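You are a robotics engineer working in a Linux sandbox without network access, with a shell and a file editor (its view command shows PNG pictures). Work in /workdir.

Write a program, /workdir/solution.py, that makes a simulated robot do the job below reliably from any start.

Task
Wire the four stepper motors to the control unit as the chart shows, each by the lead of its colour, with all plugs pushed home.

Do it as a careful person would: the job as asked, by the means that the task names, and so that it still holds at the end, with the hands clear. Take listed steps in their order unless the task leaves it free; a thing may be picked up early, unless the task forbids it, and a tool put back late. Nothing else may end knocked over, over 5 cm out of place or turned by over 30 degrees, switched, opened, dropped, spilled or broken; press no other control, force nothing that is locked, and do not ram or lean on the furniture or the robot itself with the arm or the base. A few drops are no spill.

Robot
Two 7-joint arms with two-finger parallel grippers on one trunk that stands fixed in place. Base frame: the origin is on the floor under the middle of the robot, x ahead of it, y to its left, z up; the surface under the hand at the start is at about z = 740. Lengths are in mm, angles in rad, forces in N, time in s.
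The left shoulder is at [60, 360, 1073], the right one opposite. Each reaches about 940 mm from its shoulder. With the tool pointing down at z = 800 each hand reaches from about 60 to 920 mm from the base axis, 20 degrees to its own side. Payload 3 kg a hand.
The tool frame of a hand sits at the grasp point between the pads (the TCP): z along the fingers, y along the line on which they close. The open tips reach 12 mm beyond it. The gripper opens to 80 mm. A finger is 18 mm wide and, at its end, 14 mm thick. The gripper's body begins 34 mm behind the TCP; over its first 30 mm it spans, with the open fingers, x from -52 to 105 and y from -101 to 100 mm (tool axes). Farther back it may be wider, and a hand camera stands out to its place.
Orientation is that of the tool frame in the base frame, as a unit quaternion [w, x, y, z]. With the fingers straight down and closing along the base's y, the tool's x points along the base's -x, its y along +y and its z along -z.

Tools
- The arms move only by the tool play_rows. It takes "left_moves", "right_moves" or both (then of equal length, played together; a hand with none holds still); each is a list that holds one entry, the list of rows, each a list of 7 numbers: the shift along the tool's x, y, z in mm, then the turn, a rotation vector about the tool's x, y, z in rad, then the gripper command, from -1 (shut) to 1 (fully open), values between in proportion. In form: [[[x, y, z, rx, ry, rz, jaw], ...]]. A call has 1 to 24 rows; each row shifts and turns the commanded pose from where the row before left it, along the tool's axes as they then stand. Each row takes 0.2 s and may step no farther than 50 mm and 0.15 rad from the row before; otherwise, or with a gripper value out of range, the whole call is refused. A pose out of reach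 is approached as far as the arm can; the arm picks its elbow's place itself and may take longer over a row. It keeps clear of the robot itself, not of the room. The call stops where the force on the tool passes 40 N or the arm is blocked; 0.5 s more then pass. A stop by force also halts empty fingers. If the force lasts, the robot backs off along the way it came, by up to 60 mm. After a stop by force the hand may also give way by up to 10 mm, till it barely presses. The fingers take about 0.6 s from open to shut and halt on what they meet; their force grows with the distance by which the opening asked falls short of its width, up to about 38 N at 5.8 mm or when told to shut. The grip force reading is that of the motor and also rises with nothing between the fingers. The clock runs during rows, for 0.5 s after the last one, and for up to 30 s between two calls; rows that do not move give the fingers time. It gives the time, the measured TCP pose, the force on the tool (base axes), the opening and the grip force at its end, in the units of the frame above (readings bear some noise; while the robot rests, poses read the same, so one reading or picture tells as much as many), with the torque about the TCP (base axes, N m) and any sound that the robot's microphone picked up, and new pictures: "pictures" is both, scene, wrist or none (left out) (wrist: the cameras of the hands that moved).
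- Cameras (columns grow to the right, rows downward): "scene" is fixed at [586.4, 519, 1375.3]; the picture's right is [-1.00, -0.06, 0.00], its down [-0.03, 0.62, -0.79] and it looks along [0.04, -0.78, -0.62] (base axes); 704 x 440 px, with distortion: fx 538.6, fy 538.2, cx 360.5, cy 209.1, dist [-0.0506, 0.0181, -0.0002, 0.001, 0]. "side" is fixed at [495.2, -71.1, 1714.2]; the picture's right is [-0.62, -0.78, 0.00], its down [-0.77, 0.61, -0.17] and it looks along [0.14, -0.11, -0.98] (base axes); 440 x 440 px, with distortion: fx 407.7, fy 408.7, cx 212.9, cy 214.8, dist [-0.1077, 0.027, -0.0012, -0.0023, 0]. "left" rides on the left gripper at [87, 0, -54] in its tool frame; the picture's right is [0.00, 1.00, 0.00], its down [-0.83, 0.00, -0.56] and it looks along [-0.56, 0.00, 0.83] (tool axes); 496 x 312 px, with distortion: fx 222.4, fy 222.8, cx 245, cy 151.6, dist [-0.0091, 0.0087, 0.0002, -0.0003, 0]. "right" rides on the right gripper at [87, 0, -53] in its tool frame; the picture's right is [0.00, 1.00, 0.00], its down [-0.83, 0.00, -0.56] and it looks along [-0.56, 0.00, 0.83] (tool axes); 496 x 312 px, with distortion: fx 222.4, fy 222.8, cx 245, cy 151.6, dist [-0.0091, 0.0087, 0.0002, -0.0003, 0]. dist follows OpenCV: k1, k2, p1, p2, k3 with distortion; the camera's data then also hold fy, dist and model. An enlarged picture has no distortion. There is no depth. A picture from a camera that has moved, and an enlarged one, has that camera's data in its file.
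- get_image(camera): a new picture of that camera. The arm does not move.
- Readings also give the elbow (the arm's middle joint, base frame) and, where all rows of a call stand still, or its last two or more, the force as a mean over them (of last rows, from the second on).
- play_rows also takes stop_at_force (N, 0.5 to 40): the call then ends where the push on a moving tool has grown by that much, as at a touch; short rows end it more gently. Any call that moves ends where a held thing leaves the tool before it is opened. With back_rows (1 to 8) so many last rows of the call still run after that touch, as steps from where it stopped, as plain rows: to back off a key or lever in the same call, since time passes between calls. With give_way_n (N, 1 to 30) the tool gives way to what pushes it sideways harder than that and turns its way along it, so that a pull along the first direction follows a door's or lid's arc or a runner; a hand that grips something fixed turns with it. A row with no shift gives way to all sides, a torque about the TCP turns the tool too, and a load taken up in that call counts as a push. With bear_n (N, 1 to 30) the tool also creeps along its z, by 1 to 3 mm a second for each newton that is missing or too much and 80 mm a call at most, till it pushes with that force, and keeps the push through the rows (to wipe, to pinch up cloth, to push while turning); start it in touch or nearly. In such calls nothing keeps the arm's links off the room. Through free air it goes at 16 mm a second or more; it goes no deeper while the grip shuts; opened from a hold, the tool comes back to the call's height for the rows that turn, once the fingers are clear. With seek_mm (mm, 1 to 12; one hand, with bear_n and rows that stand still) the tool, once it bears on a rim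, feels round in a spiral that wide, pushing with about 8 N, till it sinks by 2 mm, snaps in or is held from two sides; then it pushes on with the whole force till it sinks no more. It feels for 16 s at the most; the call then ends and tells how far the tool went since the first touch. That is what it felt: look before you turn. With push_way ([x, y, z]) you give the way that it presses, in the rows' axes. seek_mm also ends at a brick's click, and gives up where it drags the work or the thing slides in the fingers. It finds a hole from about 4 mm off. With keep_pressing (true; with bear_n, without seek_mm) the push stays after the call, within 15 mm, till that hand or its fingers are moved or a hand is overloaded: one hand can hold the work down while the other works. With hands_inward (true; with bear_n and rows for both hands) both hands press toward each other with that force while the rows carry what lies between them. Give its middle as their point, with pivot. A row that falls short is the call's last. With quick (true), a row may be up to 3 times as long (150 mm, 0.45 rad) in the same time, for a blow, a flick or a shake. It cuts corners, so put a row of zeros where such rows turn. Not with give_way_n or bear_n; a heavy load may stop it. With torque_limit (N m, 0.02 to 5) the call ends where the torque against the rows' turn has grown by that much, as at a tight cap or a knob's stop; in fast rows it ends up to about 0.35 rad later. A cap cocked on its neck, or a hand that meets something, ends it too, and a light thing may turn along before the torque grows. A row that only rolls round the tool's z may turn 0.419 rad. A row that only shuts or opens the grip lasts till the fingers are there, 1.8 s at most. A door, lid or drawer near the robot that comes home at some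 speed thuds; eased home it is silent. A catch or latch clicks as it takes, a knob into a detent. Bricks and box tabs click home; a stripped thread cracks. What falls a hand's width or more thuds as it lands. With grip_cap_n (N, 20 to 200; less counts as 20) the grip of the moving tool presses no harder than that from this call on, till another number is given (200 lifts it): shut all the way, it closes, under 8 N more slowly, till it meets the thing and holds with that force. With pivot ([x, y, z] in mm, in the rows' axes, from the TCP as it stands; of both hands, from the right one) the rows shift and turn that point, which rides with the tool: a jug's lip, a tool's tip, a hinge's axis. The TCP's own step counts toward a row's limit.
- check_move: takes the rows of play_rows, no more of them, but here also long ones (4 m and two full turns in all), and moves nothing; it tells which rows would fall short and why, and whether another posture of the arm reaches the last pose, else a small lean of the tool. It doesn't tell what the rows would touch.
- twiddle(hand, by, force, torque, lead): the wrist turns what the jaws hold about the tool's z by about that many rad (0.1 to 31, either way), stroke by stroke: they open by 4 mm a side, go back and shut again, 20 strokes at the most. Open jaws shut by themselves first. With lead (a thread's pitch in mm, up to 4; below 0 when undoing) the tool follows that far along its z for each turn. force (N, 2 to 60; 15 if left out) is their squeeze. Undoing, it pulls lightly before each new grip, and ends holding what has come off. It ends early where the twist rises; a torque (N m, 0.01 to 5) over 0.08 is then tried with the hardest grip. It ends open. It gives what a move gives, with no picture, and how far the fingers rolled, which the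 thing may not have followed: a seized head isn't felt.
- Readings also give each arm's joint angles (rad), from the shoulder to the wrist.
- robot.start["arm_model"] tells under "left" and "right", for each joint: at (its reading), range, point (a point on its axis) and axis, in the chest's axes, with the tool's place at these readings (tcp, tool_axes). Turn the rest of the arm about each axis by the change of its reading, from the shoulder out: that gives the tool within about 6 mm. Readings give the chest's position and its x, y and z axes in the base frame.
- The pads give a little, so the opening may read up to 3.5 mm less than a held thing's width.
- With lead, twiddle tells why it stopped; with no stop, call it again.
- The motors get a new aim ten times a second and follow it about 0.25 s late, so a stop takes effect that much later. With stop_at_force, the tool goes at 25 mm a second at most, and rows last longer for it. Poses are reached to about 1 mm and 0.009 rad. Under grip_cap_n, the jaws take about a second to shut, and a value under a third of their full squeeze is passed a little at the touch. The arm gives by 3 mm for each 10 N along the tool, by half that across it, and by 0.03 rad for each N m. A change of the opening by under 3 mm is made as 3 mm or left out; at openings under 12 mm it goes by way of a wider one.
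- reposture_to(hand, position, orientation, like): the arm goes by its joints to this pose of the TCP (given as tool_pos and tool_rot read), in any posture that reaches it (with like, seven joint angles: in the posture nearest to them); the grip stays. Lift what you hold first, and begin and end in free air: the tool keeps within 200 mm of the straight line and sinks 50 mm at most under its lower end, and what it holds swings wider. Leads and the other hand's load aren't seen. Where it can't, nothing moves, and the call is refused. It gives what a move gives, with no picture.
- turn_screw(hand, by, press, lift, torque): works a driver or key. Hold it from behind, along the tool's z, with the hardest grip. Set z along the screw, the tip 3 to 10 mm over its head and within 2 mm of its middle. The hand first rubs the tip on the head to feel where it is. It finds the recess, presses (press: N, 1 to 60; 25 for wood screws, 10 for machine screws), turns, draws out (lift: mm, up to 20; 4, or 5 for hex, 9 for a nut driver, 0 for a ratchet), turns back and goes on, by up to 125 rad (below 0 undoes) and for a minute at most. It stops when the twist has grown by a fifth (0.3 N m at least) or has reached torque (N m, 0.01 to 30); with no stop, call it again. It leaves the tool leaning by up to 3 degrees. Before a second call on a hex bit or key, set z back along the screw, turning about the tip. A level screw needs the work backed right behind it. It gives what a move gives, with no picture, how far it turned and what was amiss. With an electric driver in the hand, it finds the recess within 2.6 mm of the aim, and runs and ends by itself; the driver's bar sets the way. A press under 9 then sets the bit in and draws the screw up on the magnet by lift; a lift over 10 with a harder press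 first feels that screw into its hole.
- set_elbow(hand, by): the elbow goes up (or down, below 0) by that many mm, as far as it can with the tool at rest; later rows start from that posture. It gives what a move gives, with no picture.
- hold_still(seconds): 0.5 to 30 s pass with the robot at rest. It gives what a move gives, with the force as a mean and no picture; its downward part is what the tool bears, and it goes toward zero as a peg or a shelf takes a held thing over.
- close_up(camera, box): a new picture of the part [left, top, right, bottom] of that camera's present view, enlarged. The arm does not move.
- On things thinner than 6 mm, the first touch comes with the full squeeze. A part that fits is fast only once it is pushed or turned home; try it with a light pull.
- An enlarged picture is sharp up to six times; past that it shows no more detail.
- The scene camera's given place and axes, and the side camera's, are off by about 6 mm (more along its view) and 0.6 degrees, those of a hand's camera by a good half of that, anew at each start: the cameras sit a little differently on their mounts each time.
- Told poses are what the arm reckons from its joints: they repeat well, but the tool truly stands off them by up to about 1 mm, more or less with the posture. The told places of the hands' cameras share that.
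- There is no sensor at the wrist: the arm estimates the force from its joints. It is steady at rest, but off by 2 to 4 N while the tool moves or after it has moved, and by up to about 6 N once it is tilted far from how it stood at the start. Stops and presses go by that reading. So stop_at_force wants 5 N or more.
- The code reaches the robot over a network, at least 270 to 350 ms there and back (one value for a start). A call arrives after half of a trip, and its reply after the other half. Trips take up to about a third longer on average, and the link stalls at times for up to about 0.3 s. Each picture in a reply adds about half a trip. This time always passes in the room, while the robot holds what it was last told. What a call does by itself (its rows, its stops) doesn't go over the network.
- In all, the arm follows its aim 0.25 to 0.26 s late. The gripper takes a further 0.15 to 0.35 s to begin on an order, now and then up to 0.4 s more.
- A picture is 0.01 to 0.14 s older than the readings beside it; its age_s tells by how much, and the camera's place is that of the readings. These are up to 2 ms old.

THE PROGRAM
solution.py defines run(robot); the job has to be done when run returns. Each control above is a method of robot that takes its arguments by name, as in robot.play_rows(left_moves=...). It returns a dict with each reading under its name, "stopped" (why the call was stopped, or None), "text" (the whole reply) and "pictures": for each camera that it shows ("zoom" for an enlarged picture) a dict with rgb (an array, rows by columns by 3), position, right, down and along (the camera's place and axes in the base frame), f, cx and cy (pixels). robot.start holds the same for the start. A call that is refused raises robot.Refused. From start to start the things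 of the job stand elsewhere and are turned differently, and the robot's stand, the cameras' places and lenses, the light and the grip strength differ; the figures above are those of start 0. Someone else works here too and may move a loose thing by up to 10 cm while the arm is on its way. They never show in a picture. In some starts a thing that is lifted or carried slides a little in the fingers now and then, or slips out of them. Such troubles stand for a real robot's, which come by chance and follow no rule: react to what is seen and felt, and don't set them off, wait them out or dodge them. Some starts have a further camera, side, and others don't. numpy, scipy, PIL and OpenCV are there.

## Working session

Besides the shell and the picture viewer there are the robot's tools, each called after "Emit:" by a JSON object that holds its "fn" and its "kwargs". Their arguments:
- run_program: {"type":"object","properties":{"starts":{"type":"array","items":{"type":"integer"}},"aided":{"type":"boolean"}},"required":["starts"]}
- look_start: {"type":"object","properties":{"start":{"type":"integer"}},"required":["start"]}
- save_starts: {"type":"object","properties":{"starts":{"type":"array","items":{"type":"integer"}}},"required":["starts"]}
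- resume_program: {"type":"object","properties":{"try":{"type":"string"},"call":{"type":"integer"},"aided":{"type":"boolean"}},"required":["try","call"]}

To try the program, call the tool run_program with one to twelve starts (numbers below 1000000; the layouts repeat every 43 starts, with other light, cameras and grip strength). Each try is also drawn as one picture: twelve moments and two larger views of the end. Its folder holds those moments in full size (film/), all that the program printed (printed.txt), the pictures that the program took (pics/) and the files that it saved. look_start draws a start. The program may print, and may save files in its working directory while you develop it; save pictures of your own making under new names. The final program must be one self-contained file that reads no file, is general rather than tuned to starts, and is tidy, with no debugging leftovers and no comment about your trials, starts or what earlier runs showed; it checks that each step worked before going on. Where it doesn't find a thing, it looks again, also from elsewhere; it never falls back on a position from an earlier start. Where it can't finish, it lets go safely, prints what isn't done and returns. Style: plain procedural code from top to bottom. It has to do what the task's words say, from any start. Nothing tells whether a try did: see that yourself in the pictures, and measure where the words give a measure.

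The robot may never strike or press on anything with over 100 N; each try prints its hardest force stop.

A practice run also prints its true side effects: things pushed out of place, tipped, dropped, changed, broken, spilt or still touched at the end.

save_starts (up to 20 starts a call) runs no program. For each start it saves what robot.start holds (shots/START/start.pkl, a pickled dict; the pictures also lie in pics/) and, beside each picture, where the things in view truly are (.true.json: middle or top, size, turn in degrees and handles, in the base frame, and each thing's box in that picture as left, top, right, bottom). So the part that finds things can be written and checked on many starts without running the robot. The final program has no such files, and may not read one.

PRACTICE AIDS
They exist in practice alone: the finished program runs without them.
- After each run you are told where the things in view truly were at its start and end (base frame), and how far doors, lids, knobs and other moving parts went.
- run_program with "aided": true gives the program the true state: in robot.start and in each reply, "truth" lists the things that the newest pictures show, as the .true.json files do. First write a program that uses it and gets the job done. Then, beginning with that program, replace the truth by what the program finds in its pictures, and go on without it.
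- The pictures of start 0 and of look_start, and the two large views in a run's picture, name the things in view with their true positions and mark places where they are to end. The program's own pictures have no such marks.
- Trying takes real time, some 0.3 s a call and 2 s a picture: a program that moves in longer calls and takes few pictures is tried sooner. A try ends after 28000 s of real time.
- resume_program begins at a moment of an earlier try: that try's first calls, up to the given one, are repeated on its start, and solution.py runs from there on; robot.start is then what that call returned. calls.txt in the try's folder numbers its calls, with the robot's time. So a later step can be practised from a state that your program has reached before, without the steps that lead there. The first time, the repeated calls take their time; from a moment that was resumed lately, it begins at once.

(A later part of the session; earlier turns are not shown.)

```bash
cd /workdir && cat src/1_head.py src/2_geometry.py src/4_robot.py
```

```text
"""Wire four stepper motors to a control unit, one coloured lead each.

Lengths are in mm. A pose is a pair (position, rotation matrix) in the base frame.
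Rig axes: the origin is on the table under the middle of the control unit's face, x goes into the
sockets, y to the robot's left, z up. Plug axes: the origin is where the nose leaves the body,
x goes along the nose, y across the wide side.
"""
import itertools

import cv2
import numpy as np
from scipy import ndimage
from scipy.spatial.transform import Rotation

HANDS = ("left", "right")
SIDE = {"left": 1, "right": -1}
SHOULDER = {hand: np.array([60., 360. * SIDE[hand], 1073.]) for hand in HANDS}
HUES = {"red": 2, "green": 138, "blue": 221, "yellow": 47, "teal": 193}
CHROMA = {"red": (1, -.5, -.5), "green": (-.5, 1, -.5), "blue": (-.5, -.5, 1), "yellow": (.5, .5, -1),
          "teal": (-1, .5, .5)}
LEADS = ("red", "green", "blue", "yellow")
UP = np.array([0., 0., 1.])
FINGERS_DOWN = np.diag([-1., 1., -1.])

TABLE_Z = 740.
PORT_Y = {"M1": 66., "M2": 22., "M3": -22., "M4": -66.}
MOTOR_Y = (220., 150., -150., -220.)
SOCKET_Z = 40.
RIM_SIZE, RIM_WIDTH = (13.65, 9.85), .7
UNIT_BOX = ((0., -97., 11.), (60.5, 97., 67.5))
BODY_BOX = ((-26., -8., -6.5), (0., 8., 6.5))
NOSE_LENGTH = 10.1
TAIL_END = (-35., 0., 0.)
CABLE_STEP, CABLE_STEPS = 6., 64

CLOSE_HEIGHT, CLEAR_HEIGHT = 80., 130.
SIGHTING_OFFSETS = ((-24, 0, -7), (-28, 0, -11), (-22, 0, -7))
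SURVEY_STOPS = (((-170, 90, 200, -6), (-170, -90, 200, -6), (-75, 0, 175, -18)),
                ((-230, -130, 150, 10), (-230, 0, 150, 10), (-230, 130, 150, 10)))


# ---------------------------------------------------------------- geometry

def turn(axis, degrees):
    return Rotation.from_euler(axis, degrees, degrees=True).as_matrix()


def hand_rotation(yaw, tilt=0., roll=0.):
    """Fingers down, with the camera looking along yaw; a positive tilt points the fingers forward."""
    return turn("z", yaw) @ turn("x", roll) @ turn("y", -tilt) @ FINGERS_DOWN


def heading(direction):
    return np.degrees(np.arctan2(direction[1], direction[0]))


def wrap(degrees):
    return (degrees + 180) % 360 - 180


def angle_between(first, second):
    return np.degrees(Rotation.from_matrix(first.T @ second).magnitude())


def to_base(pose, points):
    return pose[0] + np.asarray(points, float) @ pose[1].T


def to_local(pose, points):
    return (np.asarray(points, float) - pose[0]) @ pose[1]


def compose(first, second):
    return to_base(first, second[0]), first[1] @ second[1]


def inverse(pose):
    return -pose[1].T @ pose[0], pose[1].T


def distances(points, others):
    """For each point, how far the nearest of the others is."""
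    return np.linalg.norm(np.reshape(points, (-1, 1, 3)) - np.reshape(others, (-1, 3)), axis=2).min(axis=1, initial=np.inf)


def nearest(point, others):
    return distances(point, others)[0]


def resampled(line, count):
    """So many points, evenly spaced along a line of points."""
    along = np.r_[0, np.cumsum(np.linalg.norm(np.diff(line, axis=0), axis=1))]
    return np.column_stack([np.interp(np.linspace(0, along[-1], count), along, column) for column in line.T])


def lattice(*axes):
    return np.stack(np.meshgrid(*axes, indexing="ij"), -1).reshape(-1, len(axes)).astype(float)


def rounded_box(box, radius):
    """Points whose convex hull is a box with rounded edges."""
    low, high = np.array(box[0]) + radius, np.array(box[1]) - radius
    ways = lattice((0, 1), (0, 1), (0, 1))[1:]
    ways /= np.linalg.norm(ways, axis=1, keepdims=True)
    return np.vstack([np.where(signs > 0, high, low) + radius * ways * signs
                      for signs in lattice((-1, 1), (-1, 1), (-1, 1))])


BODY = rounded_box(BODY_BOX, 1.1)
NOSE = np.vstack([lattice((0, NOSE_LENGTH - 1.5), (-5.9, 5.9), (-4.07, 4.07)),
                  lattice((NOSE_LENGTH,), (-5., 5.), (-3.17, 3.17))])
TAIL = np.vstack([lattice((-26,), (-4, 4), (-4, 4)), lattice((-35,), (-3, 3), (-3, 3))])
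UNIT = rounded_box(UNIT_BOX, 2.)


# ---------------------------------------------------------------- pictures

def camera_pose(view):
    return np.asarray(view["position"], float), np.column_stack([view["right"], view["down"], view["along"]])


def project(view, points):
    local = to_local(camera_pose(view), points)
    depth = np.maximum(local[..., 2], 1.)
    x, y = local[..., 0] / depth, local[..., 1] / depth
    if "dist" in view:
        k1, k2, p1, p2, k3 = view["dist"]
        r = np.minimum(x * x + y * y, 4.)
        gain = 1 + r * (k1 + r * (k2 + r * k3))
        x, y = (x * gain + 2 * p1 * x * y + p2 * (r + 2 * x * x),
                y * gain + 2 * p2 * x * y + p1 * (r + 2 * y * y))
    return np.stack([view["cx"] + view["f"] * x, view["cy"] + view.get("fy", view["f"]) * y], -1)


def pixels_per_mm(view, point):
    return view["f"] / max((point - view["position"]) @ view["along"], 1.)


def in_picture(view, pixels, margin=0.):
    height, width = view["rgb"].shape[:2]
    return np.all((pixels >= margin) & (pixels <= np.array([width, height]) - 1 - margin), axis=-1)


def sample(image, pixels):
    return ndimage.map_coordinates(image, [pixels[..., 1], pixels[..., 0]], order=1, mode="nearest")


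def table_grey(view):
    """The colour of the table, taken as the median of the picture's unsaturated middle tones."""
    pixels = view["rgb"][:view["rgb"].shape[0] * 2 // 3:2, ::2].reshape(-1, 3).astype(float)
    plain = pixels[(np.ptp(pixels, axis=1) < .3 * pixels.max(axis=1)) & (pixels.max(axis=1) > 30)]
    return np.median(plain, axis=0) if len(plain) else np.full(3, 90.)


def balanced(view):
    """The picture with the table's grey as one."""
    return (view["rgb"] / view["grey"]).astype(np.float32)


def colour_masks(view):
    hue, saturation, value = cv2.split(cv2.cvtColor(cv2.GaussianBlur(balanced(view), (0, 0), .6), cv2.COLOR_RGB2HSV))
    masks = {name: (abs(wrap(hue - centre)) < (20 if name == "green" else 11)) & (value > .3)
             & (saturation > {"yellow": .58, "red": .42}.get(name, .36)) for name, centre in HUES.items()}
    masks["white"] = (saturation < .25) & (value > 1.3)
    return masks


# ---------------------------------------------------------------- moving and looking

def tool_pose(job, hand):
    w, x, y, z = job["readings"][hand + "_tool_rot"]
    return np.array(job["readings"][hand + "_tool_pos"], float), Rotation.from_quat([x, y, z, w]).as_matrix()


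def opening(job, hand):
    return job["readings"][hand + "_grip_width"]


def force(job, hand):
    return np.array(job["readings"][hand + "_contact_force"], float)


def steps_needed(start, goal, speed):
    return int(max(np.linalg.norm(goal[0] - start[0]) / (speed * .2), angle_between(start[1], goal[1]) / 7.5)) + 1


def rows_between(start, goal, count, jaw):
    step = Rotation.from_matrix(start[1].T @ goal[1]).as_rotvec() / count
    shift = start[1].T @ (goal[0] - start[0]) / count
    return [[*Rotation.from_rotvec(-k * step).apply(shift).tolist(), *step.tolist(), jaw] for k in range(count)]


def still_rows(job, hand, count):
    return [[0., 0., 0., 0., 0., 0., job["jaw"][hand]]] * count


def play(job, rows, **options):
    """Play rows for one hand or both. Returns whether they ran to their end."""
    for first in range(0, len(next(iter(rows.values()))), 24):
        reply = job["robot"].play_rows(**{hand + "_moves": [part[first:first + 24]] for hand, part in rows.items()},
                                       **options)
        job["readings"] = reply
        if reply["stopped"]:
            if 'changed' not in reply['stopped'] and 'sank' not in reply['stopped']: log('  STOP',reply['t'],reply['stopped'],[(h,reply[h+'_joint angles'],reply[h+'_tool_pos']) for h in rows])
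            return False
    return True


def move(job, paths, speed=170., settle=0, **options):
    """Take each hand through its list of poses, all hands in step. Returns whether nothing stopped them."""
    rows = {hand: [] for hand in paths}
    starts = {hand: tool_pose(job, hand) for hand in paths}
    for poses in zip(*paths.values()):
        goals = dict(zip(paths, poses))
        count = max(steps_needed(starts[hand], goals[hand], speed) for hand in paths)
        for hand in paths:
            rows[hand] += rows_between(starts[hand], goals[hand], count, job["jaw"][hand])
        starts = goals
    return play(job, {hand: part + still_rows(job, hand, settle) for hand, part in rows.items()}, **options)


def aim_jaws(job, hand, width):
    """Set the opening that the next rows of this hand will ask for."""
    job["jaw"][hand] = width / 40. - 1


def set_jaws(job, hand, width):
    aim_jaws(job, hand, width)
    play(job, {hand: still_rows(job, hand, 2)})


def raised(pose, height):
    """The same pose, at least so high over the table."""
    return np.array([*pose[0][:2], max(pose[0][2], TABLE_Z + height)]), pose[1]


def turning_path(hand, start, goal):
    """Poses from start to goal that turn the hand the way round that its wrist allows."""
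    yaws = [wrap(heading(pose[1][:, 1]) - 90 + 70 * SIDE[hand]) for pose in (start, goal)]
    if abs(yaws[1] - yaws[0]) < 150:
        return [goal]
    return [((start[0] + goal[0]) / 2, hand_rotation(np.mean(yaws) - 70 * SIDE[hand])), goal]


def wrist_offset(hand, tool):
    return to_base(tool, [0, 0, -207]) - SHOULDER[hand]


def elbow_swing(job, hand):
    """How far the elbow is out of the upright plane through shoulder and wrist."""
    across = np.cross(UP, wrist_offset(hand, tool_pose(job, hand)))
    return abs(across @ (job["readings"][hand + "_elbow"] - SHOULDER[hand])) / np.linalg.norm(across)


def raise_elbow(job, hand):
    """Bring back an elbow that has swung aside; high over the table, if need be, by a new posture of the arm."""
    if elbow_swing(job, hand) > 40:
        job["readings"] = job["robot"].set_elbow(hand=hand, by=200)
    tool = tool_pose(job, hand)
    if elbow_swing(job, hand) > 70 and tool[0][2] > TABLE_Z + 160:
        log('  REPOSTURE',hand,round(elbow_swing(job, hand)),job['readings'][hand+'_joint angles'])
        bearing, yaw = np.radians([heading(wrist_offset(hand, tool)), heading(tool[1][:, 1]) - 90])
        like = [-SIDE[hand] * bearing, .3, 0., 2., 0., .9, SIDE[hand] * (yaw - bearing)]
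        job["readings"] = job["robot"].reposture_to(hand=hand, position=tool[0].tolist(), like=like,
                                                    orientation=list(job["readings"][hand + "_tool_rot"]))
        log('  ->',round(elbow_swing(job, hand)),job['readings'][hand+'_joint angles'])


def travel(job, hand, goal, height, speed=170., settle=0):
    """Go up to a height, across, and down to the goal. Returns whether nothing stopped the hand."""
    start = raised(tool_pose(job, hand), height)
    if not move(job, {hand: [start, *turning_path(hand, start, raised(goal, height))]}, speed):
        return False
    raise_elbow(job, hand)
    return move(job, {hand: [goal]}, speed / 2, settle)


def withdraw(job, hand):
    """Take a hand straight up out of the cables' reach and unwind its wrist; its next rows open it wide."""
    above = raised(tool_pose(job, hand), CLEAR_HEIGHT)
    if tool_pose(job, hand)[0][2] < above[0][2] - 5:
        move(job, {hand: [above, *turning_path(hand, above, (above[0], FINGERS_DOWN))[:-1]]}, speed=100.)
    aim_jaws(job, hand, 80)


def rest_pose(hand):
    return np.array([520., 420. * SIDE[hand] - 40, TABLE_Z + 250]), FINGERS_DOWN


def as_view(job, hand, picture):
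    """A hand camera's picture with the tool's pose, the table's grey and the camera's true place."""
    view = dict(picture, tool=compose(camera_pose(picture), inverse(job["mount"][hand])), grey=job["grey"][hand])
    view["position"] = picture["position"] + view["tool"][1] @ job["camera_error"][hand]
    return view


def look_from(job, goals):
    """Move both hands and take a picture with each."""
    move(job, {hand: [pose] for hand, pose in goals.items()}, speed=200., settle=1)
    views = []
    for hand in goals:
        raise_elbow(job, hand)
        picture = job["robot"].get_image(camera=hand)["pictures"][hand]
        job["grey"][hand] = table_grey(picture)
        views.append(as_view(job, hand, picture))
    return views


def look_closely(job, hand, points, margin):
    """An enlarged picture from a hand's camera that shows these points with a margin in mm."""
    view = dict(job["robot"].start["pictures"][hand])
    tool = tool_pose(job, hand)
    place, axes = compose(tool, job["mount"][hand])
    view.update(position=place + tool[1] @ job["camera_error"][hand], right=axes[:, 0], down=axes[:, 1], along=axes[:, 2])
    pixels = project(view, points)
    size = np.array(view["rgb"].shape[1::-1], float)
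    span = np.ptp(pixels, axis=0) + 2 * margin * pixels_per_mm(view, np.mean(points, axis=0))
    span = size * np.clip(max(span / size), 1 / 6, .9)
    corner = np.clip((pixels.min(axis=0) + pixels.max(axis=0) - span) / 2, 0, size - span)
    reply = job["robot"].close_up(camera=hand, box=[*corner.tolist(), *(corner + span).tolist()])
    return as_view(job, hand, reply["pictures"]["zoom"])


def new_job(robot):
    job = {"robot": robot, "readings": robot.start, "jaw": dict.fromkeys(HANDS, 1.), "mount": {}, "grey": {},
           "camera_error": {hand: np.zeros(3) for hand in HANDS}, "plugged": {}, "tried": []}
    for hand in HANDS:
        job["mount"][hand] = compose(inverse(tool_pose(job, hand)), camera_pose(robot.start["pictures"][hand]))
        job["grey"][hand] = table_grey(robot.start["pictures"][hand])
    return job


def find_cameras_and_rig(job):
    """Measure where the hands' cameras sit and where the rig stands. Returns whether that worked."""
    for ahead, aside in ((560, -50), (620, -130), (520, 30), (600, 80)):
        views = look_from(job, {hand: (np.array([ahead, aside + 170. * SIDE[hand], TABLE_Z + 250]), FINGERS_DOWN)
                                for hand in HANDS})
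        errors = [camera_error(view, opening(job, hand)) for hand, view in zip(HANDS, views)]
        if any(error is None for error in errors):
            continue
        for hand, view, error in zip(HANDS, views, errors):
            job["camera_error"][hand] = job["camera_error"][hand] + error
            view["position"] = view["position"] + view["tool"][1] @ error
        job["rig"] = find_rig(views)
        if job["rig"] is not None:
            return True
    return False
```

```bash
cd /workdir && cat src/7_handling.py
```

```text
# ---------------------------------------------------------------- picking, dragging and plugging

PLUG_CORNERS = np.vstack([lattice((-26, 0), (-8, 8), (-6.5, 6.5)), [[NOSE_LENGTH, 0, 0]]])


def see_plug(job, hand, colour, plug):
    """A loose plug's exact pose from close by, or None where it isn't there any more."""
    view = look_closely(job, hand, to_base(plug, PLUG_CORNERS), 9)
    fits = [fit_plug([view], colour, (plug[0], plug[1] @ turn("x", roll)), (3, 3, 2, 20, 10, 10), (5, 3, 2, 1, .5), .5)
            for roll in (0, 90)]
    pose, body_share, _ = max(fits, key=lambda fit: 2 * fit[1] + fit[2])
    log('  see',['%.2f %.2f'%f[1:] for f in fits],show(job,pose))
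    return upright(pose) if body_share > .5 else None


def see_cable(job, hand, colour, piece):
    """How far a piece of cable lies aside from where it is thought to be, or None where it isn't seen."""
    view = look_closely(job, hand, piece, 15)
    across = np.cross(UP, piece[-1] - piece[0])
    offsets = np.outer(np.arange(-9, 9.1, .5), across / np.linalg.norm(across))
    mask = blurred(colour_masks(view)[colour], pixels_per_mm(view, piece[0]))
    shows = sample(mask, project(view, piece + offsets[:, None])).mean(axis=1) - np.linalg.norm(offsets, axis=1) / 60
    log('  cable',offsets[shows.argmax()].round(1),round(shows.max(),2))
    return offsets[shows.argmax()] if shows.max() > .25 else None


def holds_plug(job, hand):
    return 14 < opening(job, hand) < 16.5


def see_held_plug(view, colour, held):
    """The pose of the held plug in tool axes, or None where no plug is seen between the fingers."""
    pose, body_share, nose_share = fit_plug([view], colour, compose(view["tool"], held), (4, 1, 3, 4, 8, 4),
                                            (3, 2, 1, .6, .4), .5)
    held = compose(inverse(view["tool"]), pose)
    log('  held',held[0].round(1),Rotation.from_matrix(FINGERS_DOWN@held[1]).as_rotvec(degrees=True).round(1),round(body_share,2),round(nose_share,2))
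    return held if body_share > .4 and body_share + nose_share > .7 else None


def see_socket(job, hand, colour, held, socket):
    """The held plug's pose in tool axes and the socket's pose, both from one picture; None for what isn't seen."""
    guess = socket_pose(job, socket)
    points = np.vstack([to_base(compose(tool_pose(job, hand), held), PLUG_CORNERS), to_base(guess, lattice((0,), (-7, 7), (-5, 5)))])
    view = look_closely(job, hand, points, 3)
    pose, (share,) = fit_pose(guess, (1, 3, 3, .2, .2, .2),
                              lambda at, reach: rim_edges(view, at, reach, socket not in PORT_Y), (3.5, 2, 1, .5), .5)
    log('  socket',to_local(guess,pose[0]).round(1),round(share,2))
    return see_held_plug(view, colour, held), pose if share > .6 else None


def see_depth(job, hand, colour, mouth):
    """How far the body of the plug in a socket is past the mouth, seen from over it, or None."""
    view = look_closely(job, hand, to_base(mouth, PLUG_CORNERS), 6)
    pose, body_share, _ = fit_plug([view], colour, mouth, (4, 1, .7, 3, 3, 3), (3, 2, 1, .5), .5)
    log('  seated',to_local(mouth,pose[0]).round(1),show(job,pose),round(body_share,2))
    return to_local(mouth, pose[0])[0] if body_share > .5 else None


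def hover(job, hand, tool):
    """Bring an empty hand over a grasp, near enough for a close look. Returns whether nothing stopped it."""
    aim_jaws(job, hand, 44)
    return travel(job, hand, raised(tool, max(CLOSE_HEIGHT, tool[0][2] - TABLE_Z + 45)), CLEAR_HEIGHT, settle=2)


def come_down(job, hand, tool, width):
    """Lower the open fingers to a grasp, feeling the way at the end. Returns how far short they stay."""
    aim_jaws(job, hand, width)
    if (move(job, {hand: [raised(tool, CLOSE_HEIGHT), (tool[0] + 20 * UP, tool[1])]}, speed=70., settle=2)
            and move(job, {hand: [(tool[0] + 5 * UP, tool[1])]}, speed=20., stop_at_force=8)):
        move(job, {hand: [tool]}, speed=7., settle=1, stop_at_force=6)
    log('  down',(tool_pose(job,hand)[0]-tool[0]).round(1),force(job,hand),(job['readings']['stopped'] or '')[:60])
    return tool_pose(job, hand)[0][2] - tool[0][2]


def let_go(job, hand, width):
    """Open the fingers a little and take the hand straight up."""
    set_jaws(job, hand, width)
    move(job, {hand: [raised(tool_pose(job, hand), CLOSE_HEIGHT)]}, speed=60., settle=2)


def put_down(job, hand):
    """Lay whatever the hand holds on the table, away from the rig."""
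    place, rotation = tool_pose(job, hand)
    if opening(job, hand) > 1:
        x, y, height = to_local(job["rig"], place)
        clear = to_base(job["rig"], [np.clip(x, -170., -110.), y, height])
        move(job, {hand: [(clear, rotation), (np.append(clear[:2], TABLE_Z + 36), rotation)]}, speed=50.)
        move(job, {hand: [(np.append(clear[:2], TABLE_Z + 19), rotation)]}, speed=12., stop_at_force=6)
    let_go(job, hand, 26)


def tip_over(job, hand, plug):
    """Roll a plug that stands on its narrow side onto its wide one, with a finger, away from the rig."""
    tool = np.append(body_middle(plug)[:2], TABLE_Z + 22), hand_rotation(heading(plug[1][:, 0]))
    way = tool[1][:, 1] * -np.sign(tool[1][:, 1] @ job["rig"][1][:, 0])
    if rig_clearance(job, tool, 23) > 2 and come_down(job, hand, tool, 23) < 3:
        move(job, {hand: [(tool[0] + aside * way + up * UP, tool[1])
                          for aside, up in ((5.5, 0), (10.5, 3.8), (16, 5.5), (23, 5.5))]}, speed=12.)
    log('  tipped')
    let_go(job, hand, 30)


def grip_plug(job, scene, step, socket):
    """Shut the fingers on a loose plug, fit for a socket if one is given. Returns the plug's pose, or None."""
    hand, end = step["hand"], step["end"]
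    plug = see_plug(job, hand, end["colour"], end["plug"]) if hover(job, hand, step["tool"]) else None
    if plug is None:
        return None
    if plug[1][2, 2] < .6:
        tip_over(job, hand, plug)
        return None
    grip = best_grip(job, scene, end, plug, socket, [hand])
    if "tool" not in grip:
        log('  no grip')
        return None
    log('  grasp',round(grip['cost'],1),show(job,(grip['tool'][0],grip['tool'][1]@FINGERS_DOWN)))
    if come_down(job, hand, grip["tool"], grip["width"]) < 4:
        set_jaws(job, hand, 0)
    log('  shut',opening(job,hand),job['readings'][hand+'_grasp_force'])
    if holds_plug(job, hand):
        return plug
    let_go(job, hand, grip["width"])
    return None


def pinch_cable(job, step):
    """Shut the fingers on a cable. Returns whether they hold it."""
    hand, tool = step["hand"], step["tool"]
    offset = see_cable(job, hand, step["colour"], step["piece"]) if hover(job, hand, tool) else None
    if offset is None:
        return False
    come_down(job, hand, (tool[0] + offset - .5 * UP, tool[1]), step["width"])
    set_jaws(job, hand, 0)
    log('  pinch',opening(job,hand))
    if .6 < opening(job, hand) < 5.5:
        return True
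    let_go(job, hand, step["width"])
    return False


def drag_clear(job, scene, step):
    """Take a lead by its cable or by a plug and draw it over the table."""
    hand, path = step["hand"], step["path"]
    if pinch_cable(job, step) if "piece" in step else grip_plug(job, scene, step, None) is not None:
        move(job, {hand: path}, speed=60., stop_at_force=9)
        log('  dragged',opening(job,hand),force(job,hand),job['readings']['stopped'])
        let_go(job, hand, step["width"])


def carry(job, step, plug):
    """Lift the gripped plug and bring it before its socket. Returns its pose in tool axes, or None."""
    hand, colour, socket = step["hand"], step["colour"], step["socket"]
    tool = tool_pose(job, hand)
    held = held_pose(tool, plug)
    away = tool[0] - 16 * in_mouth(job, plug, socket) * job["rig"][1][:, 0], tool[1]
    if not move(job, {hand: [away, raised(away, CLOSE_HEIGHT)]}, speed=60., settle=1) or not holds_plug(job, hand):
        return None
    view = look_closely(job, hand, to_base(compose(tool_pose(job, hand), held), PLUG_CORNERS), 4)
    held = see_held_plug(view, colour, held)
    if held is None:
        return None
    goal = tool_for(socket_pose(job, socket), held, SIGHTING_OFFSETS[0])
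    return held if travel(job, hand, goal, CLOSE_HEIGHT, speed=110., settle=3) else None


def push_along(job, hand, held, distance, **options):
    """Move the held plug slowly along its nose. Returns whether nothing stopped it."""
    count = int(abs(distance) / 1.5) + 1
    row = [*(held[1][:, 0] * distance / count).tolist(), 0., 0., 0., job["jaw"][hand]]
    return play(job, {hand: [row] * count + still_rows(job, hand, 1)}, **options)


def depth_in(job, hand, held, mouth):
    return to_local(mouth, compose(tool_pose(job, hand), held)[0])[0]


def push_home(job, hand, held, mouth):
    """Feed the nose into the mouth and push till the plug snaps in, then ease off. Returns whether it did."""
    move(job, {hand: [tool_for(mouth, held, [-13.5, 0, 0])]}, speed=25., settle=3)
    pre=to_local(mouth, compose(tool_pose(job, hand), held)[0]).round(1)
    free = push_along(job, hand, held, 6.5, stop_at_force=10)
    log('  enter',pre,free,round(depth_in(job, hand, held, mouth),1),force(job,hand))
    if not free and depth_in(job, hand, held, mouth) < -8.5:
        play(job, {hand: still_rows(job, hand, 2)}, bear_n=10, seek_mm=3, push_way=held[1][:, 0].tolist())
        log('  seek',to_local(mouth, compose(tool_pose(job, hand), held)[0]).round(1),job['readings']['text'][-200:])
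        if "snap" in job["readings"]["text"] or depth_in(job, hand, held, mouth) < -8.5:
            return "snap" in job["readings"]["text"]
    aim = depth_in(job, hand, held, mouth)
    for goal in (4., 7., 10.):
        free = push_along(job, hand, held, goal - aim)
        snapped, aim = "snap" in job["readings"]["text"], goal
        log('  push',goal,free,snapped,to_local(mouth, compose(tool_pose(job, hand), held)[0]).round(1),force(job,hand))
        if snapped or not free:
            break
    if free:
        push_along(job, hand, held, min(0., depth_in(job, hand, held, mouth) + .7 - aim))
    return snapped


def plug_in(job, scene, step):
    """Take a loose plug to its socket, push it home and let go."""
    hand, colour, socket = step["hand"], step["colour"], step["socket"]
    plug = grip_plug(job, scene, step, socket)
    if plug is None:
        return
    held = carry(job, step, plug)
    for offset in SIGHTING_OFFSETS:
        if held is None or not holds_plug(job, hand):
            break
        sighting = tool_for(socket_pose(job, socket), held, offset)
        if np.linalg.norm(sighting[0] - tool_pose(job, hand)[0]) > 3:
            move(job, {hand: [sighting]}, speed=25., settle=3)
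        held, mouth = see_socket(job, hand, colour, held, socket)
        if held is None or mouth is None:
            continue
        if reach_margin(hand, tool_for(mouth, held, [0, 0, 0])) < -3:
            log('  out of reach',reach_margin(hand, tool_for(mouth, held, [0, 0, 0])))
            break
        snapped = push_home(job, hand, held, mouth)
        if snapped or depth_in(job, hand, held, mouth) > -6:
            let_go(job, hand, 26)
            depth = see_depth(job, hand, colour, mouth)
            if snapped if depth is None else depth > (-2.5 if snapped else -1.2):
                job["plugged"][socket] = {"colour": colour, "hand": hand, "from": tool_pose(job, hand),
                                          "mouth": mouth, "depth": depth}
            return
        push_along(job, hand, held, -16 - depth_in(job, hand, held, mouth))
    put_down(job, hand)


def clear_for(job, hand):
    """Take the other hand out of this one's way."""
    other = HANDS[hand == "left"]
    withdraw(job, other)
    move(job, {other: [rest_pose(other)]}, speed=220.)


def check_seated(job):
    """Look once more at each plug that was pushed home, and strike off any that has come out since."""
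    for socket, seat in sorted(job["plugged"].items(), key=lambda item: (item[1]["hand"], job["socket_y"][item[0]])):
        hand = seat["hand"]
        clear_for(job, hand)
        aim_jaws(job, hand, 26)
        if seat["depth"] is not None and travel(job, hand, seat["from"], CLEAR_HEIGHT, settle=2):
            depth = see_depth(job, hand, seat["colour"], seat["mouth"])
            log('  recheck',socket,round(seat['depth'],1),depth and round(depth,1))
            if depth is None or depth < min(seat["depth"] - 2, -1.2):
                del job["plugged"][socket]
```

```bash
cd /workdir && cat src/3_fitting.py src/5_survey.py
```

```text
# ---------------------------------------------------------------- fitting shapes to edges

def outline(view, pose, shape, spacing):
    """Points of a convex shape that lie on its outline in a picture, their normals there, and the outline."""
    pixels = project(view, to_base(pose, shape))
    hull = cv2.convexHull(pixels.astype(np.float32), returnPoints=False)[:, 0]
    points, normals = [np.zeros((0, 3))], [np.zeros((0, 2))]
    for a, b in zip(hull, np.roll(hull, -1)):
        side = pixels[b] - pixels[a]
        length = np.linalg.norm(side)
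        count = min(int(length / spacing), 40)
        if count:
            normal = np.array([side[1], -side[0]]) / length
            points.append(shape[a] + np.outer((np.arange(count) + .5) / count, shape[b] - shape[a]))
            normals.append(np.tile(normal * np.sign(normal @ (pixels[a] - pixels.mean(axis=0))), (count, 1)))
    return np.vstack(points), np.vstack(normals), pixels[hull].astype(np.float32)


def depth_inside(polygon, pixels):
    return np.array([cv2.pointPolygonTest(polygon, (float(u), float(v)), True) for u, v in pixels])


def slopes(image, pixels, normals, reach):
    """How fast the image rises along each normal, in steps of a quarter pixel, and those steps."""
    steps = np.arange(-round(4 * reach), round(4 * reach) + 1) / 4
    line = pixels[:, None] + steps[:, None] * normals[:, None]
    tangents = (normals @ [[0, 1], [-1, 0]])[:, None]
    profile = np.mean([sample(image, line + k * tangents) for k in (-1.5, -.5, .5, 1.5)], axis=0)
    return 4 * ndimage.gaussian_filter1d(profile, 2.5, axis=1, order=1, mode="nearest"), steps


def matches(view, points, pixels, normals, response, steps, least):
    """For each point, the pixel along its normal where the response peaks, and whether that is an edge."""
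    peak = (response * (1 - .3 * (steps / steps[-1]) ** 2)).argmax(axis=1)
    found = (response[np.arange(len(peak)), peak] > least) & (peak > 0) & (peak < len(steps) - 1)
    return view, points, normals, pixels + steps[peak, None] * normals, found


def falling_edges(view, pose, points, normals, image, reach, least):
    pixels = project(view, to_base(pose, points))
    seen = in_picture(view, pixels, 2)
    rise, steps = slopes(image, pixels[seen], normals[seen], max(2., reach * pixels_per_mm(view, pose[0])))
    return matches(view, points[seen], pixels[seen], normals[seen], -rise, steps, least)


def plug_edges(view, pose, reach, colour):
    """Edge matches for a plug's coloured body and for its white nose."""
    image = balanced(view)
    spacing = max(2., .7 * pixels_per_mm(view, pose[0]))
    body, nose, tail = (outline(view, pose, shape, spacing) for shape in (BODY, NOSE, TAIL))
    eye = to_local(pose, view["position"])[0]
    covers = ([nose[2]] if eye > 0 else [tail[2]] if eye < -26 else []), [body[2]]
    found = []
    for (points, normals, _), polygons, channel in zip((body, nose), covers, (image @ CHROMA[colour], image.min(axis=2))):
        free = np.ones(len(points), bool)
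        for polygon in polygons:
            free &= depth_inside(polygon, project(view, to_base(pose, points))) < -.6 * spacing
        found.append(falling_edges(view, pose, points[free], normals[free], channel, reach, .035))
    return found


def unit_edges(view, pose, reach):
    points, normals, _ = outline(view, pose, UNIT, 3.)
    return [falling_edges(view, pose, points, normals, balanced(view) @ CHROMA["teal"], reach, .03)]


def rim_outline(view, pose):
    """Points on the middle line of a socket's rim, side by side, and their normals in the picture."""
    half = np.array([0, *RIM_SIZE]) / 2
    outward = np.repeat([[0, 1, 0], [0, -1, 0], [0, 0, 1], [0, 0, -1]], 12, axis=0)
    along = np.cross(outward, [1, 0, 0])
    points = (outward + along * np.tile(np.linspace(-.8, .8, 12), 4)[:, None]) * half
    pixels = project(view, to_base(pose, points))
    normals = (project(view, to_base(pose, points + along)) - pixels) @ [[0, 1], [-1, 0]]
    normals *= np.sign(np.sum(normals * (pixels - pixels.mean(axis=0)), axis=1, keepdims=True))
    return points, pixels, normals / np.linalg.norm(normals, axis=1, keepdims=True)


def rim_edges(view, pose, reach, white_face):
    """Edge matches for a socket's grey rim, between the dark hole and the face around it."""
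    points, pixels, normals = rim_outline(view, pose)
    scale = pixels_per_mm(view, pose[0])
    image = np.log(balanced(view)[..., 0] + .15)
    inner, steps = slopes(image, pixels - normals * scale * RIM_WIDTH / 2, normals, reach * scale)
    outer, _ = slopes(image, pixels + normals * scale * RIM_WIDTH / 2, normals, reach * scale)
    response = np.sqrt(np.maximum(inner, 0) * np.maximum(outer if white_face else -outer, 0))
    return [matches(view, points, pixels, normals, response, steps, .04)]


def shifted(pose, change):
    return compose(pose, (change[:3], Rotation.from_rotvec(change[3:]).as_matrix()))


def misfit(pose, edges):
    return np.concatenate([np.sum((project(view, to_base(pose, points)) - pixels) * normals, axis=1)
                           for view, points, normals, pixels, _ in edges])


def fit_pose(guess, spread, find_edges, reaches, noise=.4):
    """Move a shape from its guessed pose till it fits the edges that are found within shrinking reaches.

    spread is how far the guess may be off, in mm and degrees, along and about the shape's axes. Returns
    the pose and, for each set of edges, the share of its points that fit.
    """
    stiffness = 1 / np.concatenate([spread[:3], np.radians(spread[3:])]) ** 2
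    nudges = np.diag([1e-2] * 3 + [1e-3] * 3)
    change = np.zeros(6)
    for reach in reaches:
        edges = find_edges(shifted(guess, change), reach)
        found = np.concatenate([edge[4] for edge in edges])
        wide = max(noise, .3 * reach * pixels_per_mm(edges[0][0], guess[0]))
        for scale in np.geomspace(wide, max(noise, wide / 4), 4):
            errors = misfit(shifted(guess, change), edges)
            jacobian = np.column_stack([(misfit(shifted(guess, change + nudge), edges) - errors) / nudge.sum()
                                        for nudge in nudges])
            weights = found / (scale ** 2 + errors ** 2) / 4
            change -= np.linalg.solve(jacobian.T @ (jacobian * weights[:, None]) + np.diag(stiffness),
                                      jacobian.T @ (errors * weights) + stiffness * change)
    pose = shifted(guess, change)
    return pose, [np.sum(edge[4] & (abs(misfit(pose, [edge])) < 2.5 * noise)) / max(len(edge[4]), 1) for edge in edges]


def camera_error(view, opening):
    """How far a hand's camera sits off its told place, in tool axes, from where it sees the pads' borders."""
    steps = np.linspace(0, 1, 10)[:, None]
    borders = [np.array(start) + steps * np.subtract(end, start) + [0, opening / 2, 0]
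               for start, end in (((9, 9.4, 9), (9, 9.55, -3.7)), ((6.5, 8.3, -5.7), (-7, 8.3, -5.7)))]
    points = np.array([border * [1, side, 1] for border in borders for side in (-1, 1)])
    pixels = project(view, to_base(view["tool"], points))
    normals = (pixels[:, -1] - pixels[:, 0]) @ [[0, 1], [-1, 0]]
    normals *= np.sign(normals[:, :1]) * [[1], [-1], [1], [-1]] / np.linalg.norm(normals, axis=1, keepdims=True)
    points, normals = points.reshape(-1, 3), np.repeat(normals, len(steps), axis=0)
    darkness = -np.log(view["rgb"].mean(axis=2) + 15)
    errors = lattice(*[np.arange(-11, 11.1, .75)] * 3)
    pixels = project(view, to_base(view["tool"], points - errors[:, None]))
    contrast = np.minimum(sample(darkness, pixels + 1.5 * normals) - sample(darkness, pixels - 1.5 * normals), .7)
    guess = shifted(view["tool"], np.r_[-errors[contrast.mean(axis=1).argmax()], 0, 0, 0])
    pose, (share,) = fit_pose(guess, (3, 3, 3, .01, .01, .01),
                              lambda at, reach: [falling_edges(view, at, points, -normals, darkness, reach, .03)], (1.5, 1))
    return -to_local(view["tool"], pose[0]) if share > .7 else None


def find_rig(views):
    """The rig's pose, from the outline of the teal control unit, or None."""
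    inside = lattice((8, 54), np.linspace(-90, 90, 7), (67,)), lattice((0,), np.linspace(-88, 88, 5), (19,))
    around = np.vstack([lattice((72,), np.linspace(-90, 90, 5), (67,)), lattice((-8,), np.linspace(-90, 90, 5), (7,)),
                        lattice((15, 45), (-115, 115), (67,))])
    points = np.vstack([*inside, around])
    signs = np.r_[np.ones(len(points) - len(around)), -np.ones(len(around))]
    places = lattice(np.arange(620, 940, 6), np.arange(-350, 300, 6), (TABLE_Z,))
    masks = [cv2.GaussianBlur(colour_masks(view)["teal"].astype(np.float32), (0, 0), 2) for view in views]
    best = 0., None
    for yaw in range(-24, 25, 4):
        spots = places[:, None] + points @ turn("z", yaw).T
        scores = sum(sample(mask, project(view, spots)) for view, mask in zip(views, masks)) @ signs
        if scores.max() > best[0]:
            best = scores.max(), (places[scores.argmax()], turn("z", yaw))
    return None if best[1] is None else refit_rig(views, best[1], (9, 6, 4, 3, 2))


def refit_rig(views, guess, reaches):
    pose, shares = fit_pose(guess, (10, 10, 1, .01, .01, 4), lambda at, reach: [
        edge for view in views for edge in unit_edges(view, at, reach)], reaches, noise=.8)
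    return pose if max(shares) > .6 else None


# ---------------------------------------------------------------- surveying the leads

def survey_views(job, stops):
    """Pictures of the table in front of the rig. A stop gives both hands' place in rig axes and their tilt."""
    for hand in HANDS:
        withdraw(job, hand)
    views = []
    for x, y, height, tilt in stops:
        views += look_from(job, {hand: compose(job["rig"], (np.array([x, y + 165. * SIDE[hand], height]),
                                                            hand_rotation(0, tilt))) for hand in HANDS})
    return views


def visible(view, pixels):
    """Whether pixels lie in a hand camera's picture, off the open fingers."""
    return in_picture(view, pixels, 1) & ((pixels[..., 1] < 200) | (abs(pixels[..., 0] - view["cx"]) < 70))


def mean_over_views(views, layer, points):
    total, count = 0., 0.
    for view in views:
        pixels = project(view, points)
        seen = visible(view, pixels)
        total, count = total + seen * sample(view["layers"][layer], pixels), count + seen
    return total / np.maximum(count, 2)


def read_table(job, views):
    """Find the table's front edge and any yellow line that is painted on it."""
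    for view in views:
        saturation = cv2.cvtColor(cv2.GaussianBlur(balanced(view), (0, 0), 1), cv2.COLOR_RGB2HSV)[..., 1]
        view["layers"] = {"yellow": np.float32(colour_masks(view)["yellow"]), "floor": np.float32(saturation > .3)}
    xs, ys = np.arange(-265., -10), np.arange(-400., 400)
    points = to_base(job["rig"], lattice(xs, ys, (0,)))
    floor = np.percentile(mean_over_views(views, "floor", points).reshape(len(xs), -1)[:, 150:600], 15, axis=1) > .3
    floor &= xs < -100
    job["table_edge"] = xs[floor].max() if floor.any() else xs[0]
    yellow = mean_over_views(views, "yellow", points).reshape(len(xs), -1)[xs > job["table_edge"]]
    job["paint"] = ys[ndimage.binary_dilation(ndimage.binary_opening(np.median(yellow, axis=0) > .3, np.ones(9)), np.ones(9))]


def add_layers(job, view):
    """Give a view the maps that the search for plugs and cables reads."""
    hue, saturation, value = cv2.split(cv2.cvtColor(cv2.GaussianBlur(balanced(view), (0, 0), .6), cv2.COLOR_RGB2HSV))
    masks = dict(colour_masks(view), dark=value < .55)
    if len(job["paint"]):
        line = lattice(np.arange(job["table_edge"], 150, .5), np.arange(job["paint"].min(), job["paint"].max(), .5), (0,))
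        pixels = project(view, to_base(job["rig"], line)).round().astype(int)
        pixels = pixels[in_picture(view, pixels)]
        masks["yellow"][pixels[:, 1], pixels[:, 0]] = False
    view["layers"] = {name: blurred(mask, .8) for name, mask in masks.items()}
    for colour in LEADS:
        tint = np.exp(-(wrap(hue - HUES[colour]) / (22 if colour == "green" else 13)) ** 2)
        tint *= np.clip((saturation - .15) / .45, 0, 1) * (value > .25)
        view["layers"]["thin " + colour] = np.minimum(1.4 * cv2.morphologyEx(
            blurred(tint, 1.2), cv2.MORPH_TOPHAT, cv2.getStructuringElement(cv2.MORPH_ELLIPSE, (13, 13))), 1)
        view["layers"]["thick " + colour] = blurred(masks[colour], 3)


def blurred(image, sigma):
    return cv2.GaussianBlur(np.float32(image), (0, 0), sigma)


def lumps(job, views, colour):
    """Places in front of the rig where the views agree on something of this colour that is thicker than a cable."""
    points = to_base(job["rig"], lattice(np.arange(job["table_edge"] + 8, 4, 4), np.arange(-440, 380, 4), np.arange(7, 60, 5)))
    thickness = mean_over_views(views, "thick " + colour, points)
    points = points[np.argsort(-thickness)[:np.sum(thickness > .55)]]
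    middles = []
    while len(points):
        middles.append(points[0])
        points = points[np.linalg.norm((points - points[0]) * [1, 1, .6], axis=1) > 14]
    return middles


def body_middle(plug):
    return to_base(plug, [-13, 0, 0])


def upright(plug):
    """Of a plug's two poses that look the same, the one with its z up."""
    return plug if plug[1][2, 2] >= 0 else (plug[0], plug[1] @ turn("x", 180))


def socket_pose(job, socket):
    return compose(job["rig"], (np.array([1., job["socket_y"][socket], SOCKET_Z]), np.eye(3)))


def free_sockets(job, colour):
    return [socket for socket in job["wiring"][colour] if socket not in job["plugged"]]


def plug_likeness(views, colour, centres, rotations):
    """How well the views show a loose plug with its body's middle at each centre, turned in each way."""
    parts = ((colour, 1., lattice((-10, 0, 10), (-5, 5), (0,))), ("white", .6, lattice((19, 21), (-3, 3), (2,))),
             ("dark", .25, lattice((-17, -20), (0,), (1,))), (colour, -.6, lattice((-8, 8), (-16, 16), (0,))))
    return sum(weight * mean_over_views(views, layer, centres[:, None, None] + points @ rotations.transpose(0, 2, 1)).mean(axis=-1)
               for layer, weight, points in parts)


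def fit_plug(views, colour, guess, spread, reaches, noise):
    """A plug's pose, and the share of its body's and its nose's outline that fits."""
    pose, shares = fit_pose(guess, spread, lambda at, reach: [
        edge for view in views for edge in plug_edges(view, at, reach, colour)], reaches, noise)
    return pose, np.mean(shares[::2]), np.mean(shares[1::2])


def plug_near(views, colour, middle, yaws):
    """The plug that fits best near a place, and how sure that is, from 0 to about 3."""
    rotations = np.array([turn("z", yaw) @ turn("y", pitch) for yaw in yaws for pitch in (-25, 0, 25)])
    centres = middle + lattice(*[(-4, 0, 4)] * 3)
    centres[:, 2] = np.maximum(centres[:, 2], TABLE_Z + 6.5)
    likeness = plug_likeness(views, colour, centres, rotations) - .05 * abs(rotations[:, 2, 0])
    i, k = np.unravel_index(likeness.argmax(), likeness.shape)
    guess = centres[i] + 13 * rotations[k][:, 0], rotations[k]
    near = [view for view in views if visible(view, project(view, to_base(guess, [[10, 0, 0], [-26, 0, 0]]))).all()]
    if likeness[i, k] < .9 or not near:
        return guess, likeness[i, k]
    pose, body_share, nose_share = fit_plug(near, colour, guess, (4, 4, 4, 12, 12, 12), (5, 4, 3, 2), .7)
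    likeness = plug_likeness(views, colour, body_middle(pose)[None], pose[1][None])[0, 0]
    return upright(pose), likeness + body_share + nose_share / 2


def trace_cable(views, colour, plug):
    """Follow a cable from a plug's tail for its whole length. Returns its points and how well they show."""
    bends = np.radians(lattice((-26, -14, -6, 0, 6, 14, 26), (-14, -6, 0, 6, 14)))
    paths = to_base(plug, TAIL_END + lattice((0,), (-2, 0, 2), (-2, 0, 2)))[:, None]
    angles = np.tile([np.arctan2(-plug[1][1, 0], -plug[1][0, 0]), np.arcsin(-plug[1][2, 0])], (len(paths), 1))
    scores = np.zeros(len(paths))
    for _ in range(CABLE_STEPS):
        parents = np.repeat(np.arange(len(paths)), len(bends))
        yaw, climb = (angles[:, None] + bends).reshape(-1, 2).T
        ends = paths[parents, -1] + CABLE_STEP * np.column_stack([np.cos(yaw) * np.cos(climb),
                                                                  np.sin(yaw) * np.cos(climb), np.sin(climb)])
        totals = (scores[parents] + mean_over_views(views, "thin " + colour, ends) - np.tile(bends ** 2 @ [1, 2], len(paths))
                  - .3 * climb ** 2 - .1 * np.maximum(TABLE_Z + 1 - ends[:, 2], 0))
        order = np.argsort(-totals)[:2000]
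        _, first = np.unique(np.column_stack([ends / 1.5, 4 * yaw, 4 * climb])[order].round(), axis=0, return_index=True)
        keep = order[np.sort(first)[:120]]
        paths = np.concatenate([paths[parents[keep]], ends[keep, None]], axis=1)
        angles, scores = np.column_stack([yaw, climb])[keep], totals[keep]
    return np.maximum(paths[0], [-np.inf, -np.inf, TABLE_Z + 2]), scores[0] / CABLE_STEPS


def joined(first, second):
    """One cable from the first halves of its traces from either end."""
    return np.vstack([first[:CABLE_STEPS // 2 + 1], second[CABLE_STEPS // 2::-1]])


def read_lead(job, views, colour, middles):
    """A lead's cable and its loose ends, each with its plug's pose, the cable from there on, and the other plug."""
    seated = [socket_pose(job, socket) for socket in job["wiring"][colour] if socket in job["plugged"]]
    taken = [body_middle(socket_pose(job, socket)) for socket in job["plugged"]]
    if len(seated) == 2:
        return joined(*(trace_cable(views, colour, plug)[0] for plug in seated)), []
    found = []
    for middle in middles:
        if nearest(middle, taken + [body_middle(plug) for plug, _ in found]) > 14:
            plug, sure = plug_near(views, colour, middle, range(0, 360, 12))
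            if sure > 2 and nearest(body_middle(plug), taken) > 15:
                found.append((plug, sure))
    if not seated and not found:
        return np.zeros((0, 3)), []
    first = seated[0] if seated else max(found, key=lambda pair: pair[1])[0]
    cable, shows = trace_cable(views, colour, first)
    way = (cable[-2] - cable[-5]) / np.linalg.norm(cable[-2] - cable[-5])
    middle = cable[-1] + 22 * way
    traced = plug_near(views, colour, middle, heading(way) + np.arange(-36, 37, 12))
    doubles_back = np.mean(distances(cable[-20:] * [1, 1, 0], cable[:-30] * [1, 1, 0]) < 4) > .5
    second, sure = max((pair for pair in found + [traced] * (not doubles_back)
                        if nearest(body_middle(pair[0]), [body_middle(first), *taken]) > 12),
                       key=lambda pair: pair[1] + (nearest(body_middle(pair[0]), middle) < 25), default=(traced[0], 0))
    if sure > 1.7:
        cable = joined(cable, trace_cable(views, colour, second)[0])
    ends = [] if seated else [{"colour": colour, "plug": first, "other": second, "cable": cable, "seen": True}]
    if sure > 1.7 or shows > .45 and not doubles_back and to_local(job["rig"], middle)[0] > job["table_edge"] + 15:
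        ends.append({"colour": colour, "plug": second, "other": first, "cable": cable[::-1], "seen": sure > 1.7})
    return cable, ends


def overhang(job, views, colour):
    """A piece of this colour's cable that runs to the table's front edge, or None."""
    ways = np.array([turn("z", yaw)[:, 0] for yaw in range(-50, 51, 10)])
    starts = lattice((job["table_edge"] + 5,), np.arange(-400, 300, 1.5), (2, 6, 10))
    pieces = to_base(job["rig"], starts[:, None, None] + ways[:, None] * np.arange(0, 25, 3)[:, None]).reshape(-1, 9, 3)
    shows = mean_over_views(views, "thin " + colour, pieces).mean(axis=1)
    log('   overhang',colour,shows.max().round(2),to_local(job['rig'],pieces[shows.argmax(),4]).round())
    return pieces[shows.argmax()] if shows.max() > .5 else None


def account_for_seated(job, views):
    """Strike off any seated plug that the views no longer show, and hide the others from the search for loose ones."""
    for socket, seat in list(job["plugged"].items()):
        plug, colour = socket_pose(job, socket), seat["colour"]
        if max(mean_over_views([view], colour, to_base(plug, lattice((-20, -13, -6), (-4, 4), (0,)))).mean()
               for view in views) < .15:
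            log('  MISSING',socket)
            del job["plugged"][socket]
            continue
        for view, layer in itertools.product(views, (colour, "thick " + colour)):
            cv2.fillConvexPoly(view["layers"][layer], np.int32(outline(view, plug, BODY, 5.)[2].round()), 0.)


def unbroken(views, colour, piece):
    """How well a cable's colour shows along a short piece at its worst: little where another cable lies on it."""
    shares = []
    for view in views:
        pixels = project(view, piece)
        if visible(view, pixels).all():
            normal = (pixels[-1] - pixels[0]) @ [[0, 1], [-1, 0]]
            band = pixels + np.linspace(-2.5, 2.5, 11)[:, None, None] * normal / np.linalg.norm(normal)
            profile = sample(balanced(view) @ CHROMA[colour], band).max(axis=0)
            shares.append(profile.min() / max(np.median(profile), .05))
    return np.mean(shares) if shares else 1.


def covered_leads(views, cables):
    """Of these cables by colour, the ones that another of them lies on."""
    covered = set()
    for pair in itertools.combinations(cables, 2):
        lines = [resampled(cables[colour], 4 * CABLE_STEPS) for colour in pair]
        gaps = np.linalg.norm(lines[0][:, None, :2] - lines[1][:, :2], axis=2)
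        crossings, count = ndimage.label(gaps < 2.5, np.ones((3, 3)))
        for indices in ndimage.minimum_position(gaps, crossings, range(1, count + 1)):
            share, colour = min((unbroken(views, colour, line[max(index - 10, 0):index + 11]), colour)
                                for colour, line, index in zip(pair, lines, indices))
            if share < .6:
                covered.add(colour)
    return covered


def read_scene(job, views):
    """The leads' cables by colour, their loose ends, those that lie under others or hang off, and other things."""
    if "paint" not in job:
        job["rig"] = refit_rig(views, job["rig"], (4, 3, 2)) or job["rig"]
        read_table(job, views)
    for view in views:
        add_layers(job, view)
    account_for_seated(job, views)
    scene = {"views": views, "cables": {}, "ends": [], "things": [], "overhangs": {}}
    for colour in LEADS:
        middles = lumps(job, views, colour)
        cable, ends = read_lead(job, views, colour, middles)
        scene["ends"] += ends
        piece = overhang(job, views, colour) if len(ends) < len(free_sockets(job, colour)) else None
        if piece is not None:
            scene["overhangs"][colour] = piece
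        if len(cable):
            scene["cables"][colour] = cable
            scene["things"] += [middle for middle in middles if middle[2] < TABLE_Z + 20
                                and nearest(middle, cable) > 14 and nearest(middle, cable[[0, -1]]) > 50]
    scene["covered"] = covered_leads(views, {colour: cable for colour, cable in scene["cables"].items()
                                             if len(free_sockets(job, colour)) == 2})
    return scene


def survey(job):
    """Find the leads. While a loose plug is missing, look again from other places."""
    scenes = []
    for stops in SURVEY_STOPS:
        scenes.append(read_scene(job, survey_views(job, stops)))
        if plugs_seen(scenes[-1]) + len(job["plugged"]) == 2 * len(LEADS):
            break
    return max(scenes, key=plugs_seen)


def plugs_seen(scene):
    return sum(end["seen"] for end in scene["ends"])
```

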